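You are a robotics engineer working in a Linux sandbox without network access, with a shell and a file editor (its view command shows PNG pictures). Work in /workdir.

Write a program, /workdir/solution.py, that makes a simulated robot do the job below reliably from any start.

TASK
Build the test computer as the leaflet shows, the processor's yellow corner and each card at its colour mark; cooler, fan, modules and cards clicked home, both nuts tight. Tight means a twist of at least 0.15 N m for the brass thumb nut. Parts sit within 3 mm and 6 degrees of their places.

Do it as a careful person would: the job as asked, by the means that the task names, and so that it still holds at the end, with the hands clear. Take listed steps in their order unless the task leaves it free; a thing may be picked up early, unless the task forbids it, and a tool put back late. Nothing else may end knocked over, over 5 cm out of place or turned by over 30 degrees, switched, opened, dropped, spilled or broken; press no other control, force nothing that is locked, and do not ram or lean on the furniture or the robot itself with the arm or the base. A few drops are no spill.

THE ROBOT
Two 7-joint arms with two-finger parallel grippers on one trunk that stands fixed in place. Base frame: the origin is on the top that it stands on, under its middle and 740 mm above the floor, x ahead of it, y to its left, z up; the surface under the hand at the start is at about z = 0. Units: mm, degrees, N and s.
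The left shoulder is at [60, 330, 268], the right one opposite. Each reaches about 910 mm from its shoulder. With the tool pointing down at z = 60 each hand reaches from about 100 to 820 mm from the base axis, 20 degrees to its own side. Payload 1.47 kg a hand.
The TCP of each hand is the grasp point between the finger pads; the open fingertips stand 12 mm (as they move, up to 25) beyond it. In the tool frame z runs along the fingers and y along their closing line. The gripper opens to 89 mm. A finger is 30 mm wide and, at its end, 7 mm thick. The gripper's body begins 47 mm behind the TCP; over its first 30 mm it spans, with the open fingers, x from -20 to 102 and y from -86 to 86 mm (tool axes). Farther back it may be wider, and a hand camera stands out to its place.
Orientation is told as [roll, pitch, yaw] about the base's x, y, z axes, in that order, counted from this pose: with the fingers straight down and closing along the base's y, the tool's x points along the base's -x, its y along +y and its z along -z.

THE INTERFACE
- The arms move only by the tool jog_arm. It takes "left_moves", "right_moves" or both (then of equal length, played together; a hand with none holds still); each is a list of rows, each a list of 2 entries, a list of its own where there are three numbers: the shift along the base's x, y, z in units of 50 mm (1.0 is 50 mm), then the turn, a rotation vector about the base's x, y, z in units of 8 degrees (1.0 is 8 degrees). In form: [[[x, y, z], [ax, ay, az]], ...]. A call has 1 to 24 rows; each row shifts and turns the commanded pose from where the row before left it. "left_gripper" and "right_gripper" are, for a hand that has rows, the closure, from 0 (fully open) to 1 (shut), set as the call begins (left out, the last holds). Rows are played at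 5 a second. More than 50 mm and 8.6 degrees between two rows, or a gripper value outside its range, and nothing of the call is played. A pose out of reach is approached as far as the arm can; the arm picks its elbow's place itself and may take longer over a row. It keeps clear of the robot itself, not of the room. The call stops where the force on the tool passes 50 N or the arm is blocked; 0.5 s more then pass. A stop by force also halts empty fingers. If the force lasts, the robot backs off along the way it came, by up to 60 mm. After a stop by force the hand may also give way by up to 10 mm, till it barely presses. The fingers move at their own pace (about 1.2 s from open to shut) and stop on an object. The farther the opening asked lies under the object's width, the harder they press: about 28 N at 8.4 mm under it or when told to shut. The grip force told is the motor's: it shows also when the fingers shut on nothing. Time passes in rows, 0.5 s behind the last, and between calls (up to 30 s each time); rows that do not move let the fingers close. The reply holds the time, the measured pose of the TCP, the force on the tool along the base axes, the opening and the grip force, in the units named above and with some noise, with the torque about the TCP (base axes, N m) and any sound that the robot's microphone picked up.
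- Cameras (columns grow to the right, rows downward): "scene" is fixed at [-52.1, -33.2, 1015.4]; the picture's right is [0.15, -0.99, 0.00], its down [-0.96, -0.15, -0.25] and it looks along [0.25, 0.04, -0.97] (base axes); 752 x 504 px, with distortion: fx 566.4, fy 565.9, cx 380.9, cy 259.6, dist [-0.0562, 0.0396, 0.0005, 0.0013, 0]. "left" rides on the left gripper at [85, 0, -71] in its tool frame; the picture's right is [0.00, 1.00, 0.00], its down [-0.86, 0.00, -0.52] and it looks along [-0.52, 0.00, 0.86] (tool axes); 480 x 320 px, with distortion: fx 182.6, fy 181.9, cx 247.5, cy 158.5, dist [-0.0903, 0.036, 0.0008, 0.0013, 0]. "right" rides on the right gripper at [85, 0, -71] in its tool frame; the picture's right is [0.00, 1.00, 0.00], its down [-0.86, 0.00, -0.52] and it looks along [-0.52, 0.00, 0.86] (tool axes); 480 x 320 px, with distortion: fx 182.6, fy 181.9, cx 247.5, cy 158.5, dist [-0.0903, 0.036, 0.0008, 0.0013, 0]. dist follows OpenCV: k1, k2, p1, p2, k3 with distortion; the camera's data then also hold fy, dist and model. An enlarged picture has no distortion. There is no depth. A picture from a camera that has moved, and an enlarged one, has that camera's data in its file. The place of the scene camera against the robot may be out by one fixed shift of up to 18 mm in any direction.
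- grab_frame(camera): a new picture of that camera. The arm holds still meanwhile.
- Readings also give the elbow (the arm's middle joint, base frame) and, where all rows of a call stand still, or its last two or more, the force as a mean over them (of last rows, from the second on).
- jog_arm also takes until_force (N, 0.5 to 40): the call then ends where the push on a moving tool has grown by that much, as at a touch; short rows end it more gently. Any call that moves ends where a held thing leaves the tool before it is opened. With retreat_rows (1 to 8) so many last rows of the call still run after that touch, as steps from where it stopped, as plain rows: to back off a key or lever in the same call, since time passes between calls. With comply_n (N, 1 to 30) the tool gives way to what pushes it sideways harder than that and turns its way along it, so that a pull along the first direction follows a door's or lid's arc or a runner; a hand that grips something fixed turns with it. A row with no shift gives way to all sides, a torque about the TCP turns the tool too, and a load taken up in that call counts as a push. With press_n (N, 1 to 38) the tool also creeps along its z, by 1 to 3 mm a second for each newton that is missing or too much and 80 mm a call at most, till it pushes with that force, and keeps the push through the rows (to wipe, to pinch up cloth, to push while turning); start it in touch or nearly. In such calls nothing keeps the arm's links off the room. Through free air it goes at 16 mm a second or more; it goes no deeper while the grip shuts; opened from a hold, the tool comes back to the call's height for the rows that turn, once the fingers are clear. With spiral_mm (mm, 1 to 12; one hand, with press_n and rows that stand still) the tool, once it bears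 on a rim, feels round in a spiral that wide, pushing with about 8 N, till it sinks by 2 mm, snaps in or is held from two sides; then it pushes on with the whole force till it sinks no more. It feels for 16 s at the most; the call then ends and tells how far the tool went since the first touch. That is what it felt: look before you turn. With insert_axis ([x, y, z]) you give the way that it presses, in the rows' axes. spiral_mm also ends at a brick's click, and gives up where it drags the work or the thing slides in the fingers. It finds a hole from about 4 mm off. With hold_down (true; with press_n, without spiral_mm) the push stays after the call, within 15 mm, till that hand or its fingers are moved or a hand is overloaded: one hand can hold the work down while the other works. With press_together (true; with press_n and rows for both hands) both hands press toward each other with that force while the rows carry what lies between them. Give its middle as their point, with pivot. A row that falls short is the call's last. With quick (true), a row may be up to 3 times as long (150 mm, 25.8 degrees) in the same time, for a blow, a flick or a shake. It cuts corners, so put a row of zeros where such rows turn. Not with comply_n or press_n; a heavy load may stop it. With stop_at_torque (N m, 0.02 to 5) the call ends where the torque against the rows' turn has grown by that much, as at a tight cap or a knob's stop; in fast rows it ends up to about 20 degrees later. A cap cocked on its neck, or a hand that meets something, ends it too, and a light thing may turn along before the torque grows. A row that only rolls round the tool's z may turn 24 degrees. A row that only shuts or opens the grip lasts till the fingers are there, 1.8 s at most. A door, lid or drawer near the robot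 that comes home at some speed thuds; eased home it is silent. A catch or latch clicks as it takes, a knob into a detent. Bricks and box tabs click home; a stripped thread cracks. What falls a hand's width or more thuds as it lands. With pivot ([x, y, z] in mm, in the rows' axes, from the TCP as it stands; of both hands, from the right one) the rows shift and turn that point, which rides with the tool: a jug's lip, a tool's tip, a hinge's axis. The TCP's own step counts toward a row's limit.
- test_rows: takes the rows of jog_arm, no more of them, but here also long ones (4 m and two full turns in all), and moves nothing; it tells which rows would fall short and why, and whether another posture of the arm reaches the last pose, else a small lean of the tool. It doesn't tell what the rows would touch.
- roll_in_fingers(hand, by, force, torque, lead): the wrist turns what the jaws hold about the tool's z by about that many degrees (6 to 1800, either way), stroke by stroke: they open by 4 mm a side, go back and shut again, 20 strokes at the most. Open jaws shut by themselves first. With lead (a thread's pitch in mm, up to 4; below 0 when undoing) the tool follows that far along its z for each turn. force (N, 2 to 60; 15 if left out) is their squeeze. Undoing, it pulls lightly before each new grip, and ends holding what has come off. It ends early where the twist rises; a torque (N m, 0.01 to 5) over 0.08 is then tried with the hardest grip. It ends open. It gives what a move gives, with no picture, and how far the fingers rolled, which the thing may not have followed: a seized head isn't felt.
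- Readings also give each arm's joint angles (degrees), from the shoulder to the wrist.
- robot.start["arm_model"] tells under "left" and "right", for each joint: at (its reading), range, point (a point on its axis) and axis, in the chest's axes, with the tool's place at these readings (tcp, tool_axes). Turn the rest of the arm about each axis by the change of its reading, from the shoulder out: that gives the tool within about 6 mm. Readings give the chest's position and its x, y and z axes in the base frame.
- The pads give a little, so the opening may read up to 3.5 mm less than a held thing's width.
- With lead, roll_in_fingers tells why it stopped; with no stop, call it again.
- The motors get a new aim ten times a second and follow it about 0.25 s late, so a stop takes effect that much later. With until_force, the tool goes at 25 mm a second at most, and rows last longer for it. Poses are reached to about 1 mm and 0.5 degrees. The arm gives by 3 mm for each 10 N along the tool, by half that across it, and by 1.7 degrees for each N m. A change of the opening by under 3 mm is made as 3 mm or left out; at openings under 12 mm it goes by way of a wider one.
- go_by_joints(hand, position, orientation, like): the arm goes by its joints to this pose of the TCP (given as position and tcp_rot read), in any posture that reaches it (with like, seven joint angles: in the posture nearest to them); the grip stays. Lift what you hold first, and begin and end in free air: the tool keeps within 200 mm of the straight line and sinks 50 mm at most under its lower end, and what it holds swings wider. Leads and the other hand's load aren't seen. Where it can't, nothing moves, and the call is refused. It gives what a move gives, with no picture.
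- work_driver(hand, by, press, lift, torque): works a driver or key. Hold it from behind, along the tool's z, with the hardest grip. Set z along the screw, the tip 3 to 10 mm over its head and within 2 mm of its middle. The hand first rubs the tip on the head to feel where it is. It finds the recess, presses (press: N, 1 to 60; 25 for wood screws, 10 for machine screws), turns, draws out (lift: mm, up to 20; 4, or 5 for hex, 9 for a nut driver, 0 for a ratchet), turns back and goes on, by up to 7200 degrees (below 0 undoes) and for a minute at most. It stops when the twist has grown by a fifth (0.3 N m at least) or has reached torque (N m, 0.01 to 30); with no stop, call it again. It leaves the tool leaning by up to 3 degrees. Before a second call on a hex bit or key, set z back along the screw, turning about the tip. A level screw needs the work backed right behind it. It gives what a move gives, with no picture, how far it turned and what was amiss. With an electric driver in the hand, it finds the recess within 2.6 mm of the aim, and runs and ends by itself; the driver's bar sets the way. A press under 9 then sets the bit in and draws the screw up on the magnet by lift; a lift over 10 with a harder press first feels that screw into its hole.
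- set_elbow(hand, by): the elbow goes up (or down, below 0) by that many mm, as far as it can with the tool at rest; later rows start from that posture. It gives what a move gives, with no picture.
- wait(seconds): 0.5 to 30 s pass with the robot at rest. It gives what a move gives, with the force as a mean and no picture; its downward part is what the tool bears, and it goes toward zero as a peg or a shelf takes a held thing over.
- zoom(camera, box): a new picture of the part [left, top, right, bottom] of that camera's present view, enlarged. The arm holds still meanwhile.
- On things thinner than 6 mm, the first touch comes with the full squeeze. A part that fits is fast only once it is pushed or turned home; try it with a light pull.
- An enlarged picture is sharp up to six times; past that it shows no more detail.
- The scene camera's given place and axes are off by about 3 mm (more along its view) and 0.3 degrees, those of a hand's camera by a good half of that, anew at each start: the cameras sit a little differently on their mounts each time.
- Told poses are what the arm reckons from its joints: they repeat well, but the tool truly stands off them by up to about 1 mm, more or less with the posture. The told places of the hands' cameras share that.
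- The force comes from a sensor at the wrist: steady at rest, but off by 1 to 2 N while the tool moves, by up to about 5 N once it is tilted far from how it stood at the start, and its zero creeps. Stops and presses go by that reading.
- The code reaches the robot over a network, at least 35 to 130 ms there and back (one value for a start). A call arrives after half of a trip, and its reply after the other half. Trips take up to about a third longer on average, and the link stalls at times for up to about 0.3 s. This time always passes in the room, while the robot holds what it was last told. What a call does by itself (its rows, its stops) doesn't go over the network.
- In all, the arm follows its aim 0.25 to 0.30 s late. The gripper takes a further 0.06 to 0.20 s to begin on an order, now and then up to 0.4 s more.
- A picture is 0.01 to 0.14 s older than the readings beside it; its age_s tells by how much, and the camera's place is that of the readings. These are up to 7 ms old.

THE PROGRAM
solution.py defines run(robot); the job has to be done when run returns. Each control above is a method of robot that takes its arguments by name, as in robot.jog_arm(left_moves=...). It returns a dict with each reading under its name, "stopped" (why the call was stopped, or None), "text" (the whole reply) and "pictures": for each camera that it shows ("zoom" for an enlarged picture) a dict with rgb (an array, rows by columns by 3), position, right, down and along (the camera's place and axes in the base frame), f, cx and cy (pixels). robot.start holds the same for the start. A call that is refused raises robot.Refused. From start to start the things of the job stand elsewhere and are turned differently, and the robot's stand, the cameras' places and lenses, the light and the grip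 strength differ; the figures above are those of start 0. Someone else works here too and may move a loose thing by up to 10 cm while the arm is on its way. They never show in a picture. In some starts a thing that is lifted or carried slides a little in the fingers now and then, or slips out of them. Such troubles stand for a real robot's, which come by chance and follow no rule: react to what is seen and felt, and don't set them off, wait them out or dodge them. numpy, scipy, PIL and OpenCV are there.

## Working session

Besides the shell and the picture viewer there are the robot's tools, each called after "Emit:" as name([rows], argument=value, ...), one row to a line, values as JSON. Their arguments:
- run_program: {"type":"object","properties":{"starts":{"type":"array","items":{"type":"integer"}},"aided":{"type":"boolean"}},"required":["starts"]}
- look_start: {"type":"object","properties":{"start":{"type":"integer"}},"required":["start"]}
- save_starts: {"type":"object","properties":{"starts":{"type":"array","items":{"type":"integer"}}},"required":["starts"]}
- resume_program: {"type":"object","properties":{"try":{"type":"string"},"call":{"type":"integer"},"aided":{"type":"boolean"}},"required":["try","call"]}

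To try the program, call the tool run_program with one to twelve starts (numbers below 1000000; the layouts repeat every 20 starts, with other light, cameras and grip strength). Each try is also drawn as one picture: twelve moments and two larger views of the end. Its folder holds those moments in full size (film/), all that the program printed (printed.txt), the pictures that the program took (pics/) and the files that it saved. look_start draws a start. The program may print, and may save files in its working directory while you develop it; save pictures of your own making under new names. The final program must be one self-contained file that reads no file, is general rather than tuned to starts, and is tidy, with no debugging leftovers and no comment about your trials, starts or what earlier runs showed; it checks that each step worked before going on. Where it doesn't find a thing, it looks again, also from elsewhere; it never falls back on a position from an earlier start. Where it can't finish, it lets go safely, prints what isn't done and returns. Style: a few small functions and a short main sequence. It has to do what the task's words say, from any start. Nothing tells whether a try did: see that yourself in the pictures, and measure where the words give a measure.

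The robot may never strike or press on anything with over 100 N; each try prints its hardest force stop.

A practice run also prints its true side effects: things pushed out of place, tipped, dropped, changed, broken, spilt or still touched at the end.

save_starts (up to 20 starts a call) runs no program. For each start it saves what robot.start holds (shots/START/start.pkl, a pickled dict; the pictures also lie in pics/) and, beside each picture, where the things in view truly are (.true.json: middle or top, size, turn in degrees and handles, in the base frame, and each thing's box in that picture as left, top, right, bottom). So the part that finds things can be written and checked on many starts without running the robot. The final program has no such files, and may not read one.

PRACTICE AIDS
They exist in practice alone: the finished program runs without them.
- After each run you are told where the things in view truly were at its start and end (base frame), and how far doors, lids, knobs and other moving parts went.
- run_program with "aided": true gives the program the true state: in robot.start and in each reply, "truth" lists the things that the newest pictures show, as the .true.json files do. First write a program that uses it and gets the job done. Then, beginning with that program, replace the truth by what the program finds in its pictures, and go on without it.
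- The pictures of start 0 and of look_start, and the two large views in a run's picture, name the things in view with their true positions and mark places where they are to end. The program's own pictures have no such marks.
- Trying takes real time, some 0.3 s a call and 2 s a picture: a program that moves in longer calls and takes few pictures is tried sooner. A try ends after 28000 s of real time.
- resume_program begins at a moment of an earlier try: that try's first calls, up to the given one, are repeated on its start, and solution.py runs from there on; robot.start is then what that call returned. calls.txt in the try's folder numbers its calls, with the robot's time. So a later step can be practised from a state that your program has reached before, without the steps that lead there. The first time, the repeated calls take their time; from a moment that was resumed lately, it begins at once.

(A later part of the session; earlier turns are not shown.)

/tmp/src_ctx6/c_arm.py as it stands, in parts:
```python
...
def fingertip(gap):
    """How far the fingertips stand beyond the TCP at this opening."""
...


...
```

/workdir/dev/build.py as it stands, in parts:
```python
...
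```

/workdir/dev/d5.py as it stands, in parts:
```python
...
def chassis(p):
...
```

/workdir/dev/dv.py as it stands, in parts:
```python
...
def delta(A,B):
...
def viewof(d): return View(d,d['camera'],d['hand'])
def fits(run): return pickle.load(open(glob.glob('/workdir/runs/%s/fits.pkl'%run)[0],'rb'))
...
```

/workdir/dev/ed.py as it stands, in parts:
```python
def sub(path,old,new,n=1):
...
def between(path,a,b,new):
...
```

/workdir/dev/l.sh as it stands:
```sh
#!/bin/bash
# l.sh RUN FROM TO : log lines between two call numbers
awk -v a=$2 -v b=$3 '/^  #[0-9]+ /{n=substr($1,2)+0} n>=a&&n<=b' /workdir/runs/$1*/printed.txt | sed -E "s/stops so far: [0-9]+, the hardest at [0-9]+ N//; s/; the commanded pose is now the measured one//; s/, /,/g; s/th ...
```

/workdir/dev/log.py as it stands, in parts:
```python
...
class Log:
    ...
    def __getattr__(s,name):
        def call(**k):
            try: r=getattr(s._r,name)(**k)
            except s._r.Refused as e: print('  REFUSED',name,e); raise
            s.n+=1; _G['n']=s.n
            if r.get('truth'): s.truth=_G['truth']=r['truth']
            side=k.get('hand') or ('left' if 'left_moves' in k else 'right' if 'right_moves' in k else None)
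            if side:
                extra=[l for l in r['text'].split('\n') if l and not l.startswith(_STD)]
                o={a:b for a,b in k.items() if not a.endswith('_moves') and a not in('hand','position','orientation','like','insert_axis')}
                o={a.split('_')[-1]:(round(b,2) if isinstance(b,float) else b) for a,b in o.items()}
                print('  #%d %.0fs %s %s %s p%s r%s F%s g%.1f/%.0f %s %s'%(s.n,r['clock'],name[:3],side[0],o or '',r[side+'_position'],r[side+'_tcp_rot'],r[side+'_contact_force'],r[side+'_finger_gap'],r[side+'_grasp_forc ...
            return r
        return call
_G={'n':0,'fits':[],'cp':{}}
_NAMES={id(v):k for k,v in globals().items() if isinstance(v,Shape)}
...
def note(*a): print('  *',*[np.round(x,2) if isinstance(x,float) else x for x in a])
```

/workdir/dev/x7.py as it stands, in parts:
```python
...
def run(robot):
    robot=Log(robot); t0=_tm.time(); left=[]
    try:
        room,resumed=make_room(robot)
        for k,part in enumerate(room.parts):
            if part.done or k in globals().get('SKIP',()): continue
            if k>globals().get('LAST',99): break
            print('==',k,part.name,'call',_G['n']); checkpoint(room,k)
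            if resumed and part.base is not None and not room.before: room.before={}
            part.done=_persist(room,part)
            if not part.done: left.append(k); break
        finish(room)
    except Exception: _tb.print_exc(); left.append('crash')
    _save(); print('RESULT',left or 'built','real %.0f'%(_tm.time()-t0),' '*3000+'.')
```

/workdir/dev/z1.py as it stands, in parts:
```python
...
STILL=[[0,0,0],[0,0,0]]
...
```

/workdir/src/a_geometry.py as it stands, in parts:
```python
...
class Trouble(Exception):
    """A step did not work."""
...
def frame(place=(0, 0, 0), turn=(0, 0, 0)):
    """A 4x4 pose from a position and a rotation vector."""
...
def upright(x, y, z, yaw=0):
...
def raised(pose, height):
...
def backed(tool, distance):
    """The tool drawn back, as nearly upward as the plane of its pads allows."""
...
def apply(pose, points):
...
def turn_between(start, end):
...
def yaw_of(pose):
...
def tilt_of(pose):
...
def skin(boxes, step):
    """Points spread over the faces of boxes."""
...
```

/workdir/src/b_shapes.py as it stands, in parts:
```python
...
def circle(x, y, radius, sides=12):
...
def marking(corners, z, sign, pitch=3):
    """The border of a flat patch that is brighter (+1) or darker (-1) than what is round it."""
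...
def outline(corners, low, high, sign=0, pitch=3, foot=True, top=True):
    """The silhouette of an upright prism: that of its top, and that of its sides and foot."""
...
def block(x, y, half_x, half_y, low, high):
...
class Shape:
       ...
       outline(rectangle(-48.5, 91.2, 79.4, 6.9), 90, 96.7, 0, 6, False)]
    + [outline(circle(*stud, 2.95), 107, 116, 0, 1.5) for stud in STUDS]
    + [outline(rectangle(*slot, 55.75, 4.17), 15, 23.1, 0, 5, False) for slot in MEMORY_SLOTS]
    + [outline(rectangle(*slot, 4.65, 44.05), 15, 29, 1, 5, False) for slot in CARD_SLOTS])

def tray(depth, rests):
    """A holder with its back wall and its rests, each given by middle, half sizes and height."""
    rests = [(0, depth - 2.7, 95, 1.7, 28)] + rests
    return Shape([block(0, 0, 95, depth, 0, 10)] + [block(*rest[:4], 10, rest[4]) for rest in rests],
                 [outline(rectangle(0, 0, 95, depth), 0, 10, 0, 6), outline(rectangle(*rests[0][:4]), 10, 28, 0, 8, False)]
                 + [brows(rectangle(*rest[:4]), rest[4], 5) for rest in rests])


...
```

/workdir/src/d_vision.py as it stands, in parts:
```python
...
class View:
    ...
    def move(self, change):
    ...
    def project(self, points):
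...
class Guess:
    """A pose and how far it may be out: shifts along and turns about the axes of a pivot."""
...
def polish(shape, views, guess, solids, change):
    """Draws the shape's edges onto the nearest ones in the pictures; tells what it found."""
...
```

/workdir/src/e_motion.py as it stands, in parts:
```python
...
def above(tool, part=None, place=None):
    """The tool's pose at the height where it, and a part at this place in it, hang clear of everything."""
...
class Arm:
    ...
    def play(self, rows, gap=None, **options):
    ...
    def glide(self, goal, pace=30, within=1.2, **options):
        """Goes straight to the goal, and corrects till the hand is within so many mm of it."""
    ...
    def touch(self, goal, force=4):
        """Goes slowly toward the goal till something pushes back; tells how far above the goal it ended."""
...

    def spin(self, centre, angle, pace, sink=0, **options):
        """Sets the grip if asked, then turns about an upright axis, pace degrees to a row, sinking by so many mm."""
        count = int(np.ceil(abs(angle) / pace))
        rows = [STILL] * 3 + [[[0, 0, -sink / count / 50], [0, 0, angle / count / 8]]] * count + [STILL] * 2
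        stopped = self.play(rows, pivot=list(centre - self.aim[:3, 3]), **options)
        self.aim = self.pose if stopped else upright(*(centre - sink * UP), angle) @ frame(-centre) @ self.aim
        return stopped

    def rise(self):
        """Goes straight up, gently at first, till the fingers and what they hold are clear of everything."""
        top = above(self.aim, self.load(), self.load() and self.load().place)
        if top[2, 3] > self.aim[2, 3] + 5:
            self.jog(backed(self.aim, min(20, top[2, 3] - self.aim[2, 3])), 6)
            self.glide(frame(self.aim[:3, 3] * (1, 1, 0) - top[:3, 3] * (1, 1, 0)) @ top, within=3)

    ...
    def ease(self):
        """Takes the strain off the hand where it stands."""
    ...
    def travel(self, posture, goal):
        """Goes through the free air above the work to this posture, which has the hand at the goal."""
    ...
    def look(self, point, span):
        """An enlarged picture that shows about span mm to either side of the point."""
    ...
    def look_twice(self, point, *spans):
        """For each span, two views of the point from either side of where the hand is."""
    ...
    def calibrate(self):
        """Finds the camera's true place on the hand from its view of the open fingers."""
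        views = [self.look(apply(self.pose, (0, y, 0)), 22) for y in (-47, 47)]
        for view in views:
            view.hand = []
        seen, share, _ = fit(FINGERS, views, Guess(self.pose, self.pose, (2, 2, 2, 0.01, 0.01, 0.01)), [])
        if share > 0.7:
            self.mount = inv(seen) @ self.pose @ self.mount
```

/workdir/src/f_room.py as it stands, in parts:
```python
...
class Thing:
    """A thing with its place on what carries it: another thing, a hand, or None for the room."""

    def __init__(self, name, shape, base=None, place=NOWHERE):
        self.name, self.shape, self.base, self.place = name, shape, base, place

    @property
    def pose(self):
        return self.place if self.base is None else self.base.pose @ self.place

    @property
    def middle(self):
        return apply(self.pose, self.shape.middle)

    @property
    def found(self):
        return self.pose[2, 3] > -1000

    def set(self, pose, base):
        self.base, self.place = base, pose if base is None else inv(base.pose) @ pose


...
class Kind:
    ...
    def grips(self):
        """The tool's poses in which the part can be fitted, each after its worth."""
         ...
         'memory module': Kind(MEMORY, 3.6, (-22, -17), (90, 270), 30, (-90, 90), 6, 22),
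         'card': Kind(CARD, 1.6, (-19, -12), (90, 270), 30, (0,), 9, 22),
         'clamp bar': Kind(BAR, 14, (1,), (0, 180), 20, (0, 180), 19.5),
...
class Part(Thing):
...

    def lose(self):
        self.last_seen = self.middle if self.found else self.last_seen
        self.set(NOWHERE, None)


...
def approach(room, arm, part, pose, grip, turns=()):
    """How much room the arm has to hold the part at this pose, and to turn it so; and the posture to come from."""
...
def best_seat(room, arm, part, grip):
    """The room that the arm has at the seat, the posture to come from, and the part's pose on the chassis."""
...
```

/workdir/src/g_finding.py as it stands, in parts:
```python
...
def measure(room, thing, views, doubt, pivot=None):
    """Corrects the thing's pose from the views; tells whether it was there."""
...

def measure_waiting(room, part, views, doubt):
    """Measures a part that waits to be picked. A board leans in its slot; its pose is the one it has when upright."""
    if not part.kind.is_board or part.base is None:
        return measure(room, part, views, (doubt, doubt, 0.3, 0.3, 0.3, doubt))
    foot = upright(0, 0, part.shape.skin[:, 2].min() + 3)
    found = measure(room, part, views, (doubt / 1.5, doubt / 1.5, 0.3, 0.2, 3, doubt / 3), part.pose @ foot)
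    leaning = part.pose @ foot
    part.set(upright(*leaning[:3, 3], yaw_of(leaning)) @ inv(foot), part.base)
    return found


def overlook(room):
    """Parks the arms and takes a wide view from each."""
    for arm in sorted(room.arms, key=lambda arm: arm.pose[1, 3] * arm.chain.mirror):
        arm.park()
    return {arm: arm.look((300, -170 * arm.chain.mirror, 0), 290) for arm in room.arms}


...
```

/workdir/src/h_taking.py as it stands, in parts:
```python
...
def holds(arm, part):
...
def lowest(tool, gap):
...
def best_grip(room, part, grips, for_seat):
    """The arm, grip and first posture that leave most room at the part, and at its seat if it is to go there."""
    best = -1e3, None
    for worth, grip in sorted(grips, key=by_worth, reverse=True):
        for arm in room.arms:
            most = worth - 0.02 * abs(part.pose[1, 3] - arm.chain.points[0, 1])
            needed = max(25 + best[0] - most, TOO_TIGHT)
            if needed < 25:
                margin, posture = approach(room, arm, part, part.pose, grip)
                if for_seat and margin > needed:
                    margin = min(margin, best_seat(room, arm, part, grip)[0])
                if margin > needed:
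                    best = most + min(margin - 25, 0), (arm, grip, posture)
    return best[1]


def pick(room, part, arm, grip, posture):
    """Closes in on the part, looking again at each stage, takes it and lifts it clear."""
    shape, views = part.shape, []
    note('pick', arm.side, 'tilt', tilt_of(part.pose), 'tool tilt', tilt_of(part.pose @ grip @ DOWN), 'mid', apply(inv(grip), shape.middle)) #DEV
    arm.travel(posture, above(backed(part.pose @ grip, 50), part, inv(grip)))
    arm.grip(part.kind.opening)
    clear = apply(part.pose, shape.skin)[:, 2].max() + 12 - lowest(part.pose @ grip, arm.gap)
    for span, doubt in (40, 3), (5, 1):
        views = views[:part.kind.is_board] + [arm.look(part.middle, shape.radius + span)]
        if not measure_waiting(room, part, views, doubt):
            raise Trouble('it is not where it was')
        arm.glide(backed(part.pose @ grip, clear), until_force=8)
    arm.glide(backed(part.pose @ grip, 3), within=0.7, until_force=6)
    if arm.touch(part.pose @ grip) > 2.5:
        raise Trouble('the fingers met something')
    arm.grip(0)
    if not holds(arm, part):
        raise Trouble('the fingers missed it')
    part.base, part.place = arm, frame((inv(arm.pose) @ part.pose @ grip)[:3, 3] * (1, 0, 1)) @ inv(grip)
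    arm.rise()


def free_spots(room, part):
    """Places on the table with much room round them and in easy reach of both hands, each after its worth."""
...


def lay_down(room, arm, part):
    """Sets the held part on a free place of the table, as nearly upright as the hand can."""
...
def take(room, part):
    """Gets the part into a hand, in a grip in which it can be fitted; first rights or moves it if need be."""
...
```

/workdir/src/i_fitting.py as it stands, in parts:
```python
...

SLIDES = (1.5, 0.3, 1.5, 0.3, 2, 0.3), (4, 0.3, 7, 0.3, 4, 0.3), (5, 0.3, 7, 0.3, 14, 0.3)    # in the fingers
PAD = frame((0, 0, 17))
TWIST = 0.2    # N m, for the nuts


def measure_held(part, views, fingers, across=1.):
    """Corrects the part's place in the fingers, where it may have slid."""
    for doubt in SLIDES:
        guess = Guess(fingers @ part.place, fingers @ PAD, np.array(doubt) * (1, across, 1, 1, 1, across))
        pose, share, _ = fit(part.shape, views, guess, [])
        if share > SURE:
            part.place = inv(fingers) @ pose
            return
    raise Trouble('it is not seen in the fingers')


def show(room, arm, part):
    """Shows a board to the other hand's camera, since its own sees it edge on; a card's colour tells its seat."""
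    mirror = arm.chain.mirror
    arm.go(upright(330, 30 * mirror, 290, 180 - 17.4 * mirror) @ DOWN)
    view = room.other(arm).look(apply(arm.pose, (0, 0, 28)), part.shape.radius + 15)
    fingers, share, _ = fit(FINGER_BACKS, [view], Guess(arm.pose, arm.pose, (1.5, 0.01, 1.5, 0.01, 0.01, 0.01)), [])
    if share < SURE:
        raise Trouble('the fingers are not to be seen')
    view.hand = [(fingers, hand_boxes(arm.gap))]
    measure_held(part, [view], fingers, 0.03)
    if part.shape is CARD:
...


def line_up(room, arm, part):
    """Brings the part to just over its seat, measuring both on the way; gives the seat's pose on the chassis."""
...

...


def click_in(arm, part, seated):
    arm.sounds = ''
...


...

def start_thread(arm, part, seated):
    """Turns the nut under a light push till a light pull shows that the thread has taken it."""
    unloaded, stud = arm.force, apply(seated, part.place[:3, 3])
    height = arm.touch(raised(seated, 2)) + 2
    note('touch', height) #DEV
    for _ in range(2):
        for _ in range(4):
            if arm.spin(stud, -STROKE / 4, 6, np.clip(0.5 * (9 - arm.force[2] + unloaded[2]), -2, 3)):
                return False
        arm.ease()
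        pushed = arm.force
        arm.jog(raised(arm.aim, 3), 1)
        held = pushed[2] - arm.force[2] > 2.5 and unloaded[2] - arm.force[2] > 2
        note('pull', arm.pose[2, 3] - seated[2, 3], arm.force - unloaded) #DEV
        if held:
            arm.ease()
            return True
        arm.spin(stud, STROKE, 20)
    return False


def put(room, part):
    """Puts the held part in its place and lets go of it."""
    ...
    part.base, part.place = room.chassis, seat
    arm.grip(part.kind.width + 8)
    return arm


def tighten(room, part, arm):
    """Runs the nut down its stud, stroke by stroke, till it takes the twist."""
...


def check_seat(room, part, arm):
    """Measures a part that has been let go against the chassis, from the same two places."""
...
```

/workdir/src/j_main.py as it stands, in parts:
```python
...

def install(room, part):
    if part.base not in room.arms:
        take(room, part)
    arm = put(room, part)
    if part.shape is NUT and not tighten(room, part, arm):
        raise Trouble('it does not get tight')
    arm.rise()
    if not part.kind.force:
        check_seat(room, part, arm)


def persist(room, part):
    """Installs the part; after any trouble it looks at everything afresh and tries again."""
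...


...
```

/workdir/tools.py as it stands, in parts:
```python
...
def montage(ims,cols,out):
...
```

```bash
cd /workdir; cat dev/ed.py; cat dev/sum.py; grep -c zoom runs/036_start42/calls.txt; for r in runs/030_* runs/027_*; do grep -o "g[0-9.]*/[0-9]*" $r/printed.txt | cut -d/ -f2 | sort -n | tail -5 | head -1; done | xargs
```

```text
def sub(path,old,new,n=1):
    path=path if '/' in path else __import__('glob').glob('/workdir/src/%s_*.py'%path)[0]
    s=open(path).read(); assert s.count(old)==n,(path,old,s.count(old)); open(path,'w').write(s.replace(old,new))
def between(path,a,b,new):
    path=path if '/' in path else __import__('glob').glob('/workdir/src/%s_*.py'%path)[0]
    s=open(path).read(); i=s.index(a); j=s.index(b,i+1) if b else len(s); open(path,'w').write(s[:i]+new+s[j:])
import sys,re,glob
pre=sys.argv[1] if len(sys.argv)>1 else sorted(glob.glob('runs/*'))[-1][5:8]
only=sys.argv[2] if len(sys.argv)>2 else None   # 'bad' = only parts with trouble, or regex of part heads
for d in sorted(glob.glob('runs/%s*'%pre)):
    out=''; strokes=0
    for l in open(d+'/printed.txt'):
        l=re.sub(r"stops so far: \d+, the hardest at \d+ N( \| )?","",l.rstrip("\n")); t=l.strip()
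        if t in('','.'): continue
        if l.startswith('=='): out+='\n@'+l[3:].replace('memory module','mem').replace(' call ','#')+':'; continue
        if l.startswith('RESULT'): out+='\n@'+t[:60].strip(); continue
        m=re.match(r'fit#(\d+) (\S+) ([\d.]+) \[(.*)\]',t)
        if m:
            v=[float(x) for x in m[4].split()]; big=max(map(abs,v))
            out+=' %s%d'%(m[2][0]+m[2][-1].lower(),round(100*float(m[3])))+('(#%s %s)'%(m[1],','.join('%.0f'%x for x in v)) if (big>4.5 or float(m[3])<.5) and m[2]!='?' else ''); continue
        m=re.match(r'#(\d+) (\d+)s (\w+) (\w) (.*)',t)
        if m:
            if "'gripper': 1.0}" in t: out+=' [g%s]'%(re.search(r' g([\d.]+)',t)[1])
            ex=re.split(r' g[\d.]+/\d+ ?(?:\[[^\]]*\])? ?',t)[-1].strip()
            ex=re.sub(r'stopped in row \d+ \(\w+ hand\): the force on the tool changed by as much[^|]*','' if "'force': 4" in t or "'force': 2.5" in t else 'TOUCH',ex).replace('heard: snap','').replace('; the commanded pose is now the measured one','').strip(' |')
            if ex: out+=' <#%s %s>'%(m[1],ex[:150])
            continue
        t=re.sub(r'\s+',' ',t); t=re.sub(r'(\d\.\d)\d+',r'\1',t) if not t.startswith(('* T','rec')) else t
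        t=t.replace(', ',',').replace('[ ','[').replace(' ]',']').replace('. ',' ').replace('.]',']')
        if t.startswith('* T '): out+=' T%.0f'%(100*float(t.strip(']').split(',')[-1])); continue
        if t.startswith('* surveyed'): out=re.sub(r'( (\?\?|[A-Z][a-z])\d+)+(?=( rec#.*)?$)','',out)
        out+=' '+(t[2:] if t.startswith('*') else '{%s}'%t if t.startswith('rec') else '\n   !! '+t+'\n     ')[:400]
    blocks=out.split('\n@')
    if only=='bad': blocks=[b for b in blocks if '!!' in b or '<#' in b or b.startswith('RESULT')]
    elif only: blocks=[b for b in blocks if re.match(only,b) or b.startswith('RESULT')]
    print('#####',d[5:],'\n'.join(b[:int(sys.argv[3]) if len(sys.argv)>3 else 2500] for b in blocks))
332
28 28 28 28 28 28 28 28 27
```

```bash
cd /workdir; python3 dev/sum.py 036 '[345] ' 1500; dev/l.sh 036 255 275 190
```

```text
##### 036_start42 3 regulator#202: pick right tilt 0.0 tool tilt 0.0 mid [0 3.8 29.5] Rr87 Rr52 [g1.6] Fs97 Rr79 seat 35.0 0.0 Cs91 Cs81 touch 5.9 press True [-1.5 0.1 -0.8]
4 mem#239: pick left tilt 0.0 tool tilt 0.0 mid [-0 0 18.2] My89 My83 [g3.6] Fs93 My62 seat 35.0 -90.0 Cs82 Cs61 touch 6.9 press False [-4.9 -0.7 -5.9] 
   !! memory module: it did not go in
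      Cs81 Cs81 Cr93(#104 5,0,-0,-0,-0,0) surveyed s291 [] Fs93 My55 seat 35.0 -90.0 Cs85 Cs69 touch 5.4 press True [-2.0 1.4 -0.8]
5 mem#313: pick left tilt 0.0 tool tilt 0.0 mid [-0 0 18.2] My72 My73 [g3.6] Fs88 My70 seat 19.5 90.0 Cs86 Cs53 <#341 TOUCH> 
   !! memory module: the left hand met something
      surveyed s360 [] Fs93 My46(#138 0,-0,-1,0,-0,-0) seat 19.4 90.0 Cs82 Cs69 <#373 TOUCH> 
   !! memory module: the left hand met something
      surveyed s392 [] Fs92 My56 seat 19.4 90.0 Cs82 Cs67 <#405 TOUCH> 
   !! memory module: the left hand met something
      surveyed s424 [] Fs91 My52 seat 19.5 90.0 Cs79 Cs71 <#437 TOUCH> 
   !! memory module: the left hand met something
      surveyed s456 [] Fs94 My53 seat 19.5 90.0 Cs80 Cs67 <#469 TOUCH> 
   !! memory module: the left hand met something
      surveyed s488 [] Fs96 My56 seat 19.5 90.0 Cs82 Cs66 <#501 TOUCH> 
   !! memory module: the left hand met something
      surveyed s520 [] Fs88 My21(#218 -0,-0,-0,0,-1,0) My46(#219 -0,-0,13,0,-0,-0) seat 29.9 90.0 Cs87 Cs70 touch 4.4 press True [-2.2 1 -0.2]
RESULT [10] real 945
 #255 448s jog l p[268.6,-242.7,176.7] r[0.2,-0.2,-90.9] F[0.5,-0.2,-0.2] g3.6/25 
 #256 451s go_ l p[330.2,-29.6,289.8] r[0.0,0.0,-162.5] F[0.3,-0.1,-0.2] g3.6/25 [52,-6,1,113,0,73,70] 
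 fit#98 FINGER_BACKS 0.93 [ 1.01 -0. -0.17 -0. 0. -0. ]
 fit#99 MEMORY 0.62 [-0.43 0. 2.41 0.06 -0.05 -0. ]
 * seat 35.0 -90.0
 #258 453s go_ l p[322.6,81.3,274.5] r[-0.5,6.4,-165.6] F[0.4,0.2,-0.1] g3.6/25 [69,-26,-18,134,-15,70,71] 
 #259 454s go_ l p[262.8,127.8,178.3] r[0.2,0.0,-179.0] F[0.4,-0.3,-0.2] g3.6/26 [96,-50,-46,154,-36,70,77] 
 #260 456s jog l p[263.2,152.7,179.0] r[0.2,0.0,-179.0] F[0.1,-0.3,-0.5] g3.6/26 
 #262 457s jog l p[263.1,103.0,178.9] r[0.2,0.1,-178.9] F[0.4,0.2,-0.2] g3.6/26 
 fit#100 CHASSIS 0.82 [ 1.85 1.07 0.18 -0. 0. 0.08]
 #264 459s jog l p[264.5,128.7,178.9] r[0.2,0.0,-178.9] F[0.2,-0.3,-0.5] g3.6/26 
 #265 464s jog l {'force': 8} p[264.7,129.1,68.5] r[0.2,0.1,-178.9] F[0.1,0.0,0.0] g3.6/26 
 fit#101 CHASSIS 0.61 [-0.1 0.01 0.06 0. 0. -0.01]
 #267 466s jog l {'force': 6} p[265.1,129.0,60.4] r[0.2,0.1,-178.9] F[0.1,0.0,-0.3] g3.6/26 
 #268 467s jog l {'force': 4} p[265.2,128.6,59.2] r[0.2,0.1,-178.9] F[0.4,-0.4,-0.2] g3.6/25 stopped in row 3 (left hand): TOUCH
 * touch 6.94
 #269 470s jog l p[262.7,129.1,58.9] r[0.2,0.0,-179.0] F[-2.7,0.4,10.1] g3.6/26 
 #270 472s jog l p[260.8,129.2,58.1] r[0.3,0.4,-179.0] F[-6.6,0.4,17.1] g4.0/26 
 #271 474s jog l p[259.8,129.6,58.2] r[0.2,0.4,-178.9] F[-0.6,0.8,5.6] g3.6/25 
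 * press False [-4.94 -0.75 -5.95]
memory module: it did not go in
 #273 477s jog r {'gripper': 0.78} p[345.1,-350.0,500.2] r[-0.2,0.1,-180.0] F[0.0,-0.2,-0.1] g20.0/0 
 #275 480s jog l p[260.1,129.4,77.7] r[0.3,0.3,-179.0] F[0.4,-0.1,-0.2] g3.6/25 
```

```bash
cd /workdir/dev; cat > q6.py <<'EOF'
from dv import *
F=fits('036*'); fix={}
for k,side in enumerate(('right','left')):
    f=F[k]; views=[viewof(d) for d in f['views']]
    for v in views: v.hand=[]
    m=fit(FINGERS,views,Guess(f['prior'],f['prior'],(2,2,2,.2,.02,.2)),[]); print(m.share,delta(f['prior'],m.pose))
    fix[side]=inv(m.pose)@f['pose']
for k in 50,53,80,83,94,95,100,101,117,118,226,227,245,246,255,258,264,267:
    f=F[k]; side='left' if 100<=k<260 else 'right'; out=[]
    for new in 0,1:
      for dz,dt in ((.5,.1),(3,.1),(3,.4))[new*1:]:
        views=[viewof(d) for d in f['views']]
        if new:
            for v in views: T=v.hand[0][0]; v.move(T@fix[side]@inv(T))
        p=upright(*f['pose'][:2,3],0,yaw_of(f['pose'])); 
        m=polish(CHASSIS,views,Guess(p,frame(apply(p,CHASSIS.middle)),(2.5,2.5,dz,dt,dt,1)),f['solids'],np.zeros(6))
        out.append('%.2f %s'%(m.share,np.round(m.pose[:3,3]-(333,66,0),1)))
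    print(k,side[0],views[0].eye.round(),*out)
EOF
OMP_NUM_THREADS=1 python3 q6.py; grep -n "press True\|check" ../runs/036_start42/printed.txt
```

```text
1.0 [-3.1  -2.71  2.28  0.08 -0.   -0.07]
0.9807692307692307 [-2.37  2.11 -2.85  0.2  -0.   -0.16]
50 r [369.  66. 240.] 0.68 [ 1.7  0.9 -0.3] 0.71 [ 1.6  0.9 -1. ] 0.71 [ 1.6  0.9 -1. ] 0.70 [ 1.5  0.7 -1.1] 0.71 [ 1.6  0.7 -1. ]
53 r [368.  39. 133.] 0.73 [ 1.4  0.7 -0.6] 0.73 [ 1.2  0.8 -0.9] 0.84 [ 1.4  0.7 -0.7] 0.81 [ 1.2  0.6 -0.9] 0.84 [ 1.4  0.6 -0.7]
80 r [368.  66. 251.] 0.64 [ 1.5  0.7 -0.3] 0.66 [ 1.4  0.8 -0.9] 0.66 [ 1.4  0.8 -0.9] 0.66 [ 1.4  0.5 -1. ] 0.66 [ 1.4  0.5 -0.9]
83 r [367.  39. 147.] 0.90 [ 1.5  0.5 -0.7] 0.94 [ 1.5  0.6 -1. ] 0.93 [ 1.5  0.6 -0.9] 0.94 [ 1.4  0.4 -1. ] 0.93 [ 1.5  0.4 -0.9]
94 r [189. 130. 267.] 0.91 [-0.3  1.1 -0.3] 0.90 [-0.1  1.  -0.9] 0.91 [-0.1  1.  -0.9] 0.89 [ 0.2  0.8 -0.7] 0.91 [ 0.2  0.8 -0.6]
95 r [212. 131. 158.] 0.82 [ 0.4  1.2 -0.5] 0.83 [ 0.5  1.  -1. ] 0.83 [ 0.5  1.  -1. ] 0.83 [ 0.6  0.8 -0.8] 0.83 [ 0.6  0.8 -0.8]
100 l [351. 157. 249.] 0.81 [ 2.2  2.2 -0.1] 0.81 [ 2.1  2.1 -0.3] 0.81 [ 2.2  2.1 -0.3] 0.81 [ 2.   1.3 -0.4] 0.81 [ 2.   1.2 -0.4]
101 l [352. 134. 138.] 0.63 [2.1 2.1 0. ] 0.64 [2.1 2.1 0. ] 0.64 [ 2.1  2.1 -0. ] 0.76 [ 1.8  1.6 -0.4] 0.76 [ 1.8  1.6 -0.3]
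117 l [352. 159. 249.] 0.82 [ 2.1  2.  -0.1] 0.84 [ 2.1  2.  -0.3] 0.83 [ 2.1  2.  -0.3] 0.83 [ 1.9  1.1 -0.3] 0.82 [ 1.9  1.1 -0.4]
118 l [352. 134. 138.] 0.71 [ 2.4  1.8 -0. ] 0.72 [ 2.3  1.8 -0.1] 0.72 [ 2.3  1.8 -0.1] 0.78 [ 2.   1.3 -0.5] 0.80 [ 2.1  1.3 -0.5]
226 l [403. 136. 288.] 0.89 [-1.3  1.2 -0. ] 0.88 [-1.3  1.2 -0.1] 0.89 [-1.3  1.1 -0.2] 0.90 [-0.5  1.4 -0.8] 0.90 [-0.5  1.4 -0.9]
227 l [424. 136. 185.] 0.84 [-0.8  1.4  0. ] 0.84 [-0.8  1.4  0. ] 0.84 [-0.8  1.4 -0. ] 0.84 [-0.3  1.7 -0.7] 0.84 [-0.3  1.6 -0.7]
245 l [363. 137. 288.] 0.87 [-1.1  1.3 -0. ] 0.88 [-1.1  1.3 -0.1] 0.88 [-1.1  1.3 -0.2] 0.88 [-0.3  1.4 -0.6] 0.88 [-0.2  1.4 -0.7]
246 l [384. 136. 185.] 0.88 [-0.8  1.3  0.1] 0.89 [-0.8  1.3  0.2] 0.89 [-0.8  1.3  0.1] 0.86 [-0.3  1.6 -0.1] 0.87 [-0.3  1.5 -0.4]
255 l [469.   7. 239.] 0.75 [ 1.9  1.7 -0.1] 0.78 [ 1.9  1.8 -0.2] 0.79 [ 1.9  1.8 -0.5] 0.76 [ 2.1  1.4 -1.3] 0.77 [ 2.2  1.4 -1.3]
258 l [472. -18. 225.] 0.76 [ 1.9  1.4 -0.1] 0.79 [ 1.7  1.9 -0.9] 0.79 [ 1.7  1.9 -0.8] 0.79 [ 2.   1.3 -1.6] 0.79 [ 2.   1.3 -1.6]
264 r [545.   3. 243.] 0.76 [ 3.3  0.2 -0.1] 0.80 [ 3.1  0.4 -0.6] 0.83 [ 3.1  0.5 -0.9] 0.83 [ 3.2  0.4 -0.9] 0.84 [ 3.2  0.4 -1.1]
267 r [549. -23. 227.] 0.71 [ 3.2  0.3 -0. ] 0.71 [ 3.1  0.4 -0.3] 0.74 [ 3.   0.4 -1.1] 0.70 [ 3.1  0.4 -0.7] 0.81 [ 3.1  0.4 -1.3]
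94:  * check [-0.11  0.24 -0.62] [0.09 0.26 0.28]
183:  * press True [-0.36  0.6  -0.46]
224:  * press True [-1.45  0.27  0.74]
264:  * press True [-1.52  0.19 -0.82]
345:  * press True [-2.09  1.48 -0.85]
593:  * press True [-2.28  1.   -0.2 ]
633:  * press True [-0.92  0.08 -1.  ]
701:  * press True [-1.12 -1.22  0.3 ]
744:  * press True [-0.98 -1.67  0.43]
839:  * check [-0.17  0.63 -0.43] [-0.33  0.33 -0.22]
```

```bash
cd /workdir; cat > /tmp/e1.py <<'EOF'
import sys; sys.path.insert(0,'/workdir/dev')
from ed import *
sub('e',"(2, 2, 2, 0.01, 0.01, 0.01)","(2, 2, 2, 0.2, 0.02, 0.2)")
between('e',"    def spin(self","    def rise(self",'''    def yield_through(self, rows, **options):
        """Plays rows in which the hand gives way to what it touches."""
        stopped = self.play(rows, **options)
        self.aim = self.pose
        return stopped

    def twist(self, angle, **options):
        """Turns the hand clockwise about what it grips; tells whether it was stopped before it had turned much."""
        start, count = self.pose, int(angle / 6)
        stopped = self.yield_through([[[0, 0, 0], [0, 0, -angle / count / 8]]] * count, comply_n=1.5, **options)
        return bool(stopped) and np.linalg.norm(turn_between(start, self.pose)) < 20

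''')
sub('b',"""    + [outline(circle(*stud, 2.95), 107, 116, 0, 1.5) for stud in STUDS]
""","")
sub('b',"""

def tray(""","""STUD = Shape([block(0, 0, 2, 2, -20, 0)],
             [outline(circle(0, 0, 2.95), -11, -2, 0, 1.5, top=False), marking(circle(0, 0, 2, 10), 0, 0)])


def tray(""")
sub('f',"(-19, -12)","(-16, -11)")
sub('f',"""    def lose(self):""",'''    @property
    def foot(self):
        return upright(0, 0, self.shape.skin[:, 2].min() + 3)

    @property
    def gripped_pose(self):
        """Its pose once the fingers have shut on it: a board that leans in its slot stands up."""
        foot = self.pose @ self.foot
        return upright(*foot[:3, 3], yaw_of(foot)) @ inv(self.foot) if self.kind.is_board else self.pose

    def lose(self):''')
between('g',"def measure_waiting","def overlook",'''def measure_waiting(room, part, views, doubt):
    """Measures a part that waits to be picked; a board may lean either way in its slot."""
    if part.kind.is_board and part.base:
        return measure(room, part, views, (doubt / 1.5, doubt / 1.5, 0.3, 0.2, 3, doubt / 3), part.pose @ part.foot)
    return measure(room, part, views, (doubt, doubt, 0.3, 0.3, 0.3, doubt))


''')
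sub('g','''    """Parks the arms and takes a wide view from each."""
''','''    """Parks the arms and takes a wide view from each."""
    for thing in room.chassis, *room.holders:
        if thing.found:
            thing.place = upright(*thing.place[:2, 3], 0, yaw_of(thing.place))
''')
sub('h',"approach(room, arm, part, part.pose, grip)","approach(room, arm, part, part.gripped_pose, grip)")
between('h',"def pick(","def free_spots",'''def reach_for(room, part, arm, grip, posture):
    """Closes in on the part, looking again at each stage, till the fingers are round it."""
    def tool():
        return part.gripped_pose @ grip

    views = []
    note('pick', arm.side, 'tilt', tilt_of(part.pose), 'tool tilt', tilt_of(tool() @ DOWN), 'mid', apply(inv(grip), part.shape.middle)) #DEV
    arm.travel(posture, above(backed(tool(), 50), part, inv(grip)))
    arm.grip(part.kind.opening)
    clear = apply(part.pose, part.shape.skin)[:, 2].max() + 12 - lowest(tool(), arm.gap)
    for span, doubt in (40, 3), (5, 1):
        views = views[:part.kind.is_board] + [arm.look(part.middle, part.shape.radius + span)]
        if not measure_waiting(room, part, views, doubt):
            raise Trouble('it is not where it was')
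        arm.glide(backed(tool(), clear), until_force=8)
    arm.glide(backed(tool(), 3), within=0.7, until_force=6)
    if arm.touch(tool()) > 2.5:
        raise Trouble('the fingers met something')


def pick(room, part, arm, grip, posture):
    reach_for(room, part, arm, grip, posture)
    arm.grip(0)
    if not holds(arm, part):
        raise Trouble('the fingers missed it')
    part.base, part.place = arm, frame((inv(arm.pose) @ part.gripped_pose @ grip)[:3, 3] * (1, 0, 1)) @ inv(grip)
    arm.rise()


''')
between('i',"SLIDES =","def show",'''SLIDES = (1.5, 0.3, 1.5, 0.3, 2, 0.3), (4, 0.3, 7, 0.3, 4, 0.3), (5, 0.3, 7, 0.3, 14, 0.3)    # in the fingers
PAD = frame((0, 0, 17))
TWIST = 0.22    # N m, for the nuts


def measure_held(part, views, fingers):
    """Corrects the part's place in the fingers, where it may have slid."""
    best, weights = Match(None, SURE - 0.05, 0), (1, 0.03, 1, 8, 1, 0.03) if part.kind.is_board else 1
    for doubt in SLIDES:
        match = fit(part.shape, views, Guess(fingers @ part.place, fingers @ PAD, np.array(doubt) * weights), [])
        best = match if match.share > best.share + 0.05 else best
        if best.share > 0.75:
            break
    if best.pose is None:
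        raise Trouble('it is not seen in the fingers')
    part.place = inv(fingers) @ best.pose
    if part.kind.is_board:
        tilt = np.degrees(np.arcsin(part.place[1, 2]))
        note('tilt', tilt) #DEV
        part.place = PAD @ frame(turn=(-tilt, 0, 0)) @ inv(PAD) @ part.place


''')
sub('i',"measure_held(part, [view], fingers, 0.03)","measure_held(part, [view], fingers)")
between('i',"def line_up","def click_in",'''def stud_offset(room, arm, part):
    """By how much the part's stud, or the one nearer to the camera, stands off its place on the chassis."""
    tips = [room.chassis.pose @ upright(*stud, 118) for stud in STUDS if abs(stud[0] - part.seat[0]) < 100]
    tip = min(tips, key=lambda tip: np.linalg.norm((tip - arm.pose @ arm.mount)[:3, 3]))
    pose, share, _ = fit(STUD, [arm.look(tip[:3, 3], 25)], Guess(tip, tip, (1.5, 1.5, 0.2, 0.01, 0.01, 0.01)), [])
    return frame((inv(tip) @ pose)[:3, 3] * (share > 0.6))


def line_up(room, arm, part):
    """Brings the part to just over its seat, measuring both on the way; gives the seat's pose on the chassis."""
    def seated():
        return room.chassis.pose @ seat @ inv(part.place)

    def measure_both(views, doubt):
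        if not measure(room, room.chassis, views, doubt):
            raise Trouble('the chassis is not where it was')
        if not part.kind.is_board:
            measure_held(part, [arm.look(part.middle, part.shape.radius + 10)] if len(views) > 1 else views, arm.pose)

    if part.kind.is_board:
        show(room, arm, part)
    margin, posture, seat = best_seat(room, arm, part, inv(part.place))
    note('seat', margin, yaw_of(seat)) #DEV
    if margin < 2 * TOO_TIGHT:
        if not part.kind.is_board:
            lay_down(room, arm, part)
        raise Trouble('its seat cannot be reached in this grip')
    arm.travel(posture, above(backed(seated(), 50), part, part.place))
    measure_both(*arm.look_twice(apply(room.chassis.pose, part.seat), 110), (2.5, 2.5, 1.5, 0.1, 0.1, 1))
    if part.shape in (BAR, NUT):
        seat = stud_offset(room, arm, part) @ seat
    arm.glide(above(seated(), part, part.place), within=2)
    arm.glide(raised(seated(), part.kind.entry + 10), until_force=8)
    measure_both([arm.look(apply(room.chassis.pose, part.seat), 75)], (0.3, 0.3, 0.2, 0.05, 0.05, 0.1))
    arm.glide(raised(seated(), part.kind.entry + 2), within=0.5, until_force=6)
    return seat


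''')
between('i',"def start_thread","def put(",'''def start_thread(arm, part, seated):
    """Feels the nut onto its stud and turns it under a light push; a light pull shows whether the thread took it."""
    unloaded = arm.force
    height = arm.touch(raised(seated, 0))
    arm.yield_through([STILL] * 4, press_n=10, spiral_mm=4)
    note('touch', height, 'sank to', (inv(seated) @ arm.pose)[:3, 3]) #DEV
    start = arm.aim
    arm.twist(STROKE, press_n=6)
    arm.yield_through([STILL] * 6, press_n=1, comply_n=1)
    arm.jog(raised(arm.aim, 3), 1)
    note('pull', arm.force - unloaded) #DEV
    if unloaded[2] - arm.force[2] < 3:
        return False
    arm.ease()
    arm.grip(part.kind.opening)
    arm.jog(start)
    return True


''')
sub('i',"""    arm.grip(part.kind.width + 8)
    return arm
""","""    arm.grip(part.kind.width + 8)
    return arm
""")
between('i',"def tighten","def check_seat",'''def return_to(room, part):
    """Brings open fingers round a nut that is on its stud."""
    grip = upright(0, 0, 6.5 + fingertip(part.kind.width)) @ DOWN
    _, posture, seat, arm = max(((*best_seat(room, arm, part, grip), arm) for arm in room.arms), key=by_worth)
    overlook(room)
    arm.travel(posture, above(backed(room.chassis.pose @ seat @ grip, 50)))
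    part.place = frame(part.place[:3, 3]) @ upright(0, 0, 0, yaw_of(seat))
    if not measure(room, part, *arm.look_twice(part.middle, 35), (2, 2, 4, 0.3, 0.3, 0.1)):
        part.lose()
        raise Trouble('it is not on its stud')
    reach_for(room, part, arm, grip, posture)
    part.place = seat
    return arm


def tighten(part, arm):
    """Runs the nut down its stud, stroke by stroke, till it bears the twist without turning."""
    start = upright(*arm.pose[:2, 3], part.pose[2, 3] + 6.5 + fingertip(part.kind.width), yaw_of(arm.pose @ DOWN)) @ DOWN
    for _ in range(30):
        arm.glide(start, within=2)
        arm.yield_through([STILL] * 4, gap=0, comply_n=2)
        tight = holds(arm, part) and arm.twist(STROKE, stop_at_torque=TWIST)
        note('T', arm.reply[arm.side + '_wrist_torque']) #DEV
        arm.play([STILL], part.kind.width + 8)
        if tight:
            return
    raise Trouble('it does not get tight')


''')
between('j',"def install","def persist",'''def install(room, part):
    if part.base not in (room.chassis, *room.arms):
        take(room, part)
    arm = return_to(room, part) if part.base is room.chassis and part.shape is NUT else put(room, part)
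    if part.shape is NUT:
        tighten(part, arm)
    arm.rise()
    if not part.kind.force:
        check_seat(room, part, arm)


''')
EOF
python3 /tmp/e1.py; grep -n "spin\b" src/*.py
```

```text
src/c_arm.py:116:            spin = self.mirror * (bearing - yaw_of(goal @ DOWN))
src/c_arm.py:117:            seeds.append([self.mirror * bearing - swivel, lean, swivel, 120, 0, 65, spin % 360 - 180])
```

```bash
cd /workdir; cat > /tmp/e1.py <<'EOF'
import sys; sys.path.insert(0,'/workdir/dev')
from ed import *
sub('e',"return bool(stopped) and np","return 'torque' in (stopped or '') and np")
sub('e','"""Turns the hand clockwise about what it grips; tells whether it was stopped before it had turned much."""','"""Turns the hand clockwise with what it grips; tells whether the torque stopped it almost at once."""')
between('i',"def return_to","def tighten",'''def return_to(room, part):
    """Brings a hand back over a part that is on its seat; its fingers go round a nut."""
    _, grip = next(part.kind.grips())
    _, posture, seat, arm = max(((*best_seat(room, arm, part, grip), arm) for arm in room.arms), key=by_worth)
    arm.travel(posture, above(backed(room.chassis.pose @ seat @ grip, 50), part, inv(grip)))
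    if part.shape is NUT:
        part.place = seat
        if not measure(room, part, *arm.look_twice(part.middle, 35), (2, 2, 4, 0.3, 0.3, 0.1)):
            part.lose()
            raise Trouble('it is not on its stud')
        reach_for(room, part, arm, raised(grip, 3), posture)
        part.place = seat
    return arm


''')
between('j',"def install","def persist",'''def install(room, part):
    if part.base not in (room.chassis, *room.arms):
        take(room, part)
    arm = return_to(room, part) if part.base is room.chassis else put(room, part)
    if part.shape is NUT:
        tighten(part, arm)
    arm.rise()
    if not part.kind.force:
        check_seat(room, part, arm)


''')
sub('/workdir/dev/log.py',"""            try: r=getattr(s._r,name)(**k)
""","""            t=_tm.time()
            try: r=getattr(s._r,name)(**k); c=_G['time'].setdefault(name,[0,0]); c[0]+=1; c[1]+=_tm.time()-t
""")
sub('/workdir/dev/log.py',"_G={'n':0,","_G={'time':{},'n':0,")
sub('/workdir/dev/x7.py',"'real %.0f'%(_tm.time()-t0),","'real %.0f cpu %.0f'%(_tm.time()-t0,_tm.process_time()),*['%s %d/%.0f'%(k[:3],*v) for k,v in _G['time'].items()],")
sub('/workdir/dev/sum.py',"t[:60].strip()","t[:120].strip()")
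EOF
python3 /tmp/e1.py; python3 dev/build.py --resume 036_start42 9 dev/log.py dev/x7.py
```

```text
resume at call 687
1719 lines
```

Emit:
resume_program(try="036_start42", call=687, aided=true)

```text
start 42: the program ran to its end; ended at 1627 s after 364 calls; force stops 0; side effects: none; picture: runs/041_start42/film.png
truly, at the start (base frame, mm): test computer chassis middle [333.0, 66.0, 59.0], turned -179.0 degrees; processor middle [324.0, -219.0, 22.0], turned -91.0 degrees; clamp bar middle [347.0, 232.0, 23.0], turned -10.0 degrees; processor cooler middle [312.0, -102.0, 23.0], turned -22.0 degrees; cooler fan middle [323.0, -291.0, 20.0], turned -91.0 degrees; regulator module middle [390.0, -345.0, 33.0], turned -91.0 degrees; memory module middle [268.0, -243.0, 28.0], turned -91.0 degrees; memory module middle [236.0, -243.0, 28.0], turned -91.0 degrees; video card middle [371.0, 366.0, 52.0], turned -100.0 degrees; sound card middle [363.0, 322.0, 52.0], turned -100.0 degrees; modem card middle [355.0, 278.0, 52.0], turned -100.0 degrees; brass thumb nut middle [244.0, -350.0, 18.0], turned 89.0 degrees; brass thumb nut middle [300.0, -351.0, 18.0], turned 89.0 degrees; computer leaflet middle [629.0, -109.0, 133.0], turned -88.0 degrees; chip holder middle [333.0, -279.0, 14.0], turned -91.0 degrees; card holder middle [362.0, 300.0, 14.0], turned -100.0 degrees
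truly, at the end (base frame, mm): test computer chassis middle [333.0, 66.0, 59.0], turned -179.0 degrees; clamp bar middle [383.0, -24.0, 102.0], turned -179.0 degrees; processor cooler middle [278.0, 40.0, 42.0], turned -179.0 degrees; cooler fan middle [278.0, 40.0, 65.0], turned -179.0 degrees; regulator module middle [216.0, 39.0, 39.0], turned -179.0 degrees; memory module middle [262.0, 127.0, 32.0], turned -179.0 degrees; memory module middle [262.0, 151.0, 33.0], turned 1.0 degrees; video card middle [422.0, 40.0, 59.0], turned -179.0 degrees; sound card middle [382.0, 39.0, 59.0], turned -179.0 degrees; modem card middle [341.0, 39.0, 59.0], turned -179.0 degrees; brass thumb nut middle [247.0, -349.0, 18.0], turned 89.0 degrees; brass thumb nut middle [454.0, -23.0, 113.0], turned 75.0 degrees
                                                                                                                                                                                                                                                                                                                                                                                                                                                                                                                                                                                                                                                                                                                                                                                                                                                                                                                                                                                                                                                                                                                                                                                                                                                                                                                                                                                                                                                                                                                                                                                                                                              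                                                                                                                                                                                                                                                                                                                                                                                                                                                                                                                                                                                                                                                                                                                                                                                                                                                                                                                                                    .
```

```bash
cd /workdir; python3 dev/sum.py
```

```text
##### 041_start42 
9 clamp bar#687: pick left tilt 0.0 tool tilt 0.0 mid [-0 0 22.1] Br100 Br96 [g14.0] seat 35.0 0.0 Cs81 Br85 Sd78 Cs82 Br86 touch 6.4 Cs85 Br80 check [-1.1 -0.5 0.0] [-0.2 -0.1 0.2]
10 nut#729: {rec#9 NUT 0.72 x2 [302 -349 14] tilt 1} pick right tilt 0.0 tool tilt 0.0 mid [-0 0 18.6] Nt55 Nt39(#11 -0,-0,-0,0,-0,0) 
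   !! nut: it is not where it was
      Cs84 Cs82 Cr98 Cr98 Cr84 Cr92 Nt71 {rec#19 NUT 0.79 x1 [303 -349 12] tilt 3} surveyed s764 [] {rec#20 NUT 0.68 x2 [304 -349 15] tilt 1} pick right tilt 0.0 tool tilt 0.0 mid [-0 -0 18.6] Nt56 Nt42(#22 0,-0,-0,0,-0,0) [g23.2] seat 35.0 30.0 Cs80 Nt58 Nt75 Nt73 Sd72 Cs75 Nt77 <#801 the right tool went since the first touch: [-4.4, -0.8, -6.1] | stopped in row 4 (right hand): it sank and bears again, or is held from two sides> touch 8.7 sank to [-4.1 0.5 -2.5] pull [3.1 2 -5.7] [g23.2] T0 [g23.2] T2 [g23.2] T1 [g22.8] T1 [g22.8] T2 [g22.8] T2 [g22.8] T-1 [g22.8] T3 [g22.8] T2 [g22.8] T3 [g22.8] T2 [g22.8] T2 [g22.8] T0 [g22.8] T1 [g22.8] T1 [g22.8] T2 [g22.8] T10 [g22.8] <#885 stopped in row 5 (right hand): the torque grew by the amount asked> T-12 [g23.2] <#889 stopped in row 2 (right hand): the torque grew by the amount asked> T-12 Cs82 Nt46(#31 -1,-0,-2,-0,-0,0) check [0.7 -0.2 -1.5] [0.3 0.0 0.0] 
   !! nut: it does not sit right
      surveyed s911 [] Nt50 pick right tilt 0.0 tool tilt 0.0 mid [-0 0 21.6] Nt64 Nt42(#41 0,0,0,-0,-0,0) [g22.8] <#931 stopped in row 2 (right hand): the torque grew by the amount asked> T-17 Cs83 Nt39(#43 -2,-1,-1,0,-0,0) check [0 0 0] [0 0 0] 
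   !! nut: it does not sit right
      surveyed s954 [] Nt48(#51 -3,-2,-1,0,-0,0) pick right tilt 0.0 tool tilt 0.0 mid [-0 0 21.6] Nt69 Nt38(#53 -0,-0,-0,-0,-0,0) 
   !! nut: it is not where it was
      surveyed s980 [] Nt51 pick right tilt 0.0 tool tilt 0.0 mid [-0 0 21.6] Nt64 Nt40(#63 -0,-0,-0,-0,-0,0) 
   !! nut: it is not where it was
      surveyed s1006 [] Nt51 pick right tilt 0.0 tool tilt 0.0 mid [-0 0 21.6] Nt64 Nt37(#73 -0,-0,0,-0,-0,0) 
   !! nut: it is not where it was
      surveyed s1032 [] Nt53 pick right tilt 0.0 tool tilt 0.0 mid [-0 0 21.6] Nt63 Nt40(#83 -0,-0,0,-0,-0,0) 
   !! nut: it is not where it was
     
RESULT [10] real 308 cpu 36 go_ 58/29 zoo 95/33 jog 197/207 wai 14/4
```

```bash
cd /workdir/dev; cat > q7.py <<'EOF'
from dv import *
F=fits('041*'); ims=[]
def ring(r,z,n=72): return np.c_[np.cos(np.arange(n)*2*np.pi/n)*r,np.sin(np.arange(n)*2*np.pi/n)*r,np.full(n,z)]
HOLE=Shape(NUT.boxes,[marking(circle(0,0,3.25,24),15,-1,.5)])
for k,f in enumerate(F):
    if f['name']=='NUT' and len(f['views'])==2 and 'doubt' in f and k<52:
        V=[viewof(d) for d in f['views']]
        m=fit(HOLE,V,Guess(f['pose'],frame(f['pose'][:3,3]),(1,1,3,.01,.01,.01)),[])
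        for _ in range(3): m=polish(HOLE,V,Guess(m.pose,frame(m.pose[:3,3]),(1,1,3,.01,.01,.01)),[],np.zeros(6))
        print(k,m.share,m.pose[:3,3],f['pose'][:3,3],V[0].eye)
        if k in (31,):
          for v in V:
            im=cv2.resize(np.clip(v.rgb*1.5,0,255).astype(np.uint8),None,fx=6,fy=6,interpolation=cv2.INTER_CUBIC)
            for r,z,c in (3.25,15,(255,0,0)),(11.25,15,(0,255,0)),(12,15,(0,255,255)),(12,6,(255,0,255)),(12,5,(0,0,255)):
                for a in v.project(apply(m.pose,ring(r,z))): cv2.circle(im,tuple(np.round((a+.5)*6-.5).astype(int).tolist()),2,c,-1)
            u=(v.project(apply(m.pose,(0,0,10)))*6).astype(int); ims.append(im[u[1]-500:u[1]+500,u[0]-500:u[0]+500])
montage(ims,2,'/workdir/v/a.png')
EOF
OMP_NUM_THREADS=1 python3 q7.py
```

```text
31 0.5454545454545454 [455.53 -23.21 104.44] [455.54 -23.2  104.93] [545.81  -6.09 241.13]
39 0.7108433734939759 [455.87 -23.37 105.57] [455.96 -23.4  105.75] [546.09   2.02 241.74]
43 0.4 [455.95 -23.33 105.21] [456.12 -23.27 105.69] [546.52  -2.06 240.84]
51 0.7073170731707317 [455.77 -23.2  104.97] [455.83 -23.17 105.02] [546.47   1.3  241.84]
```

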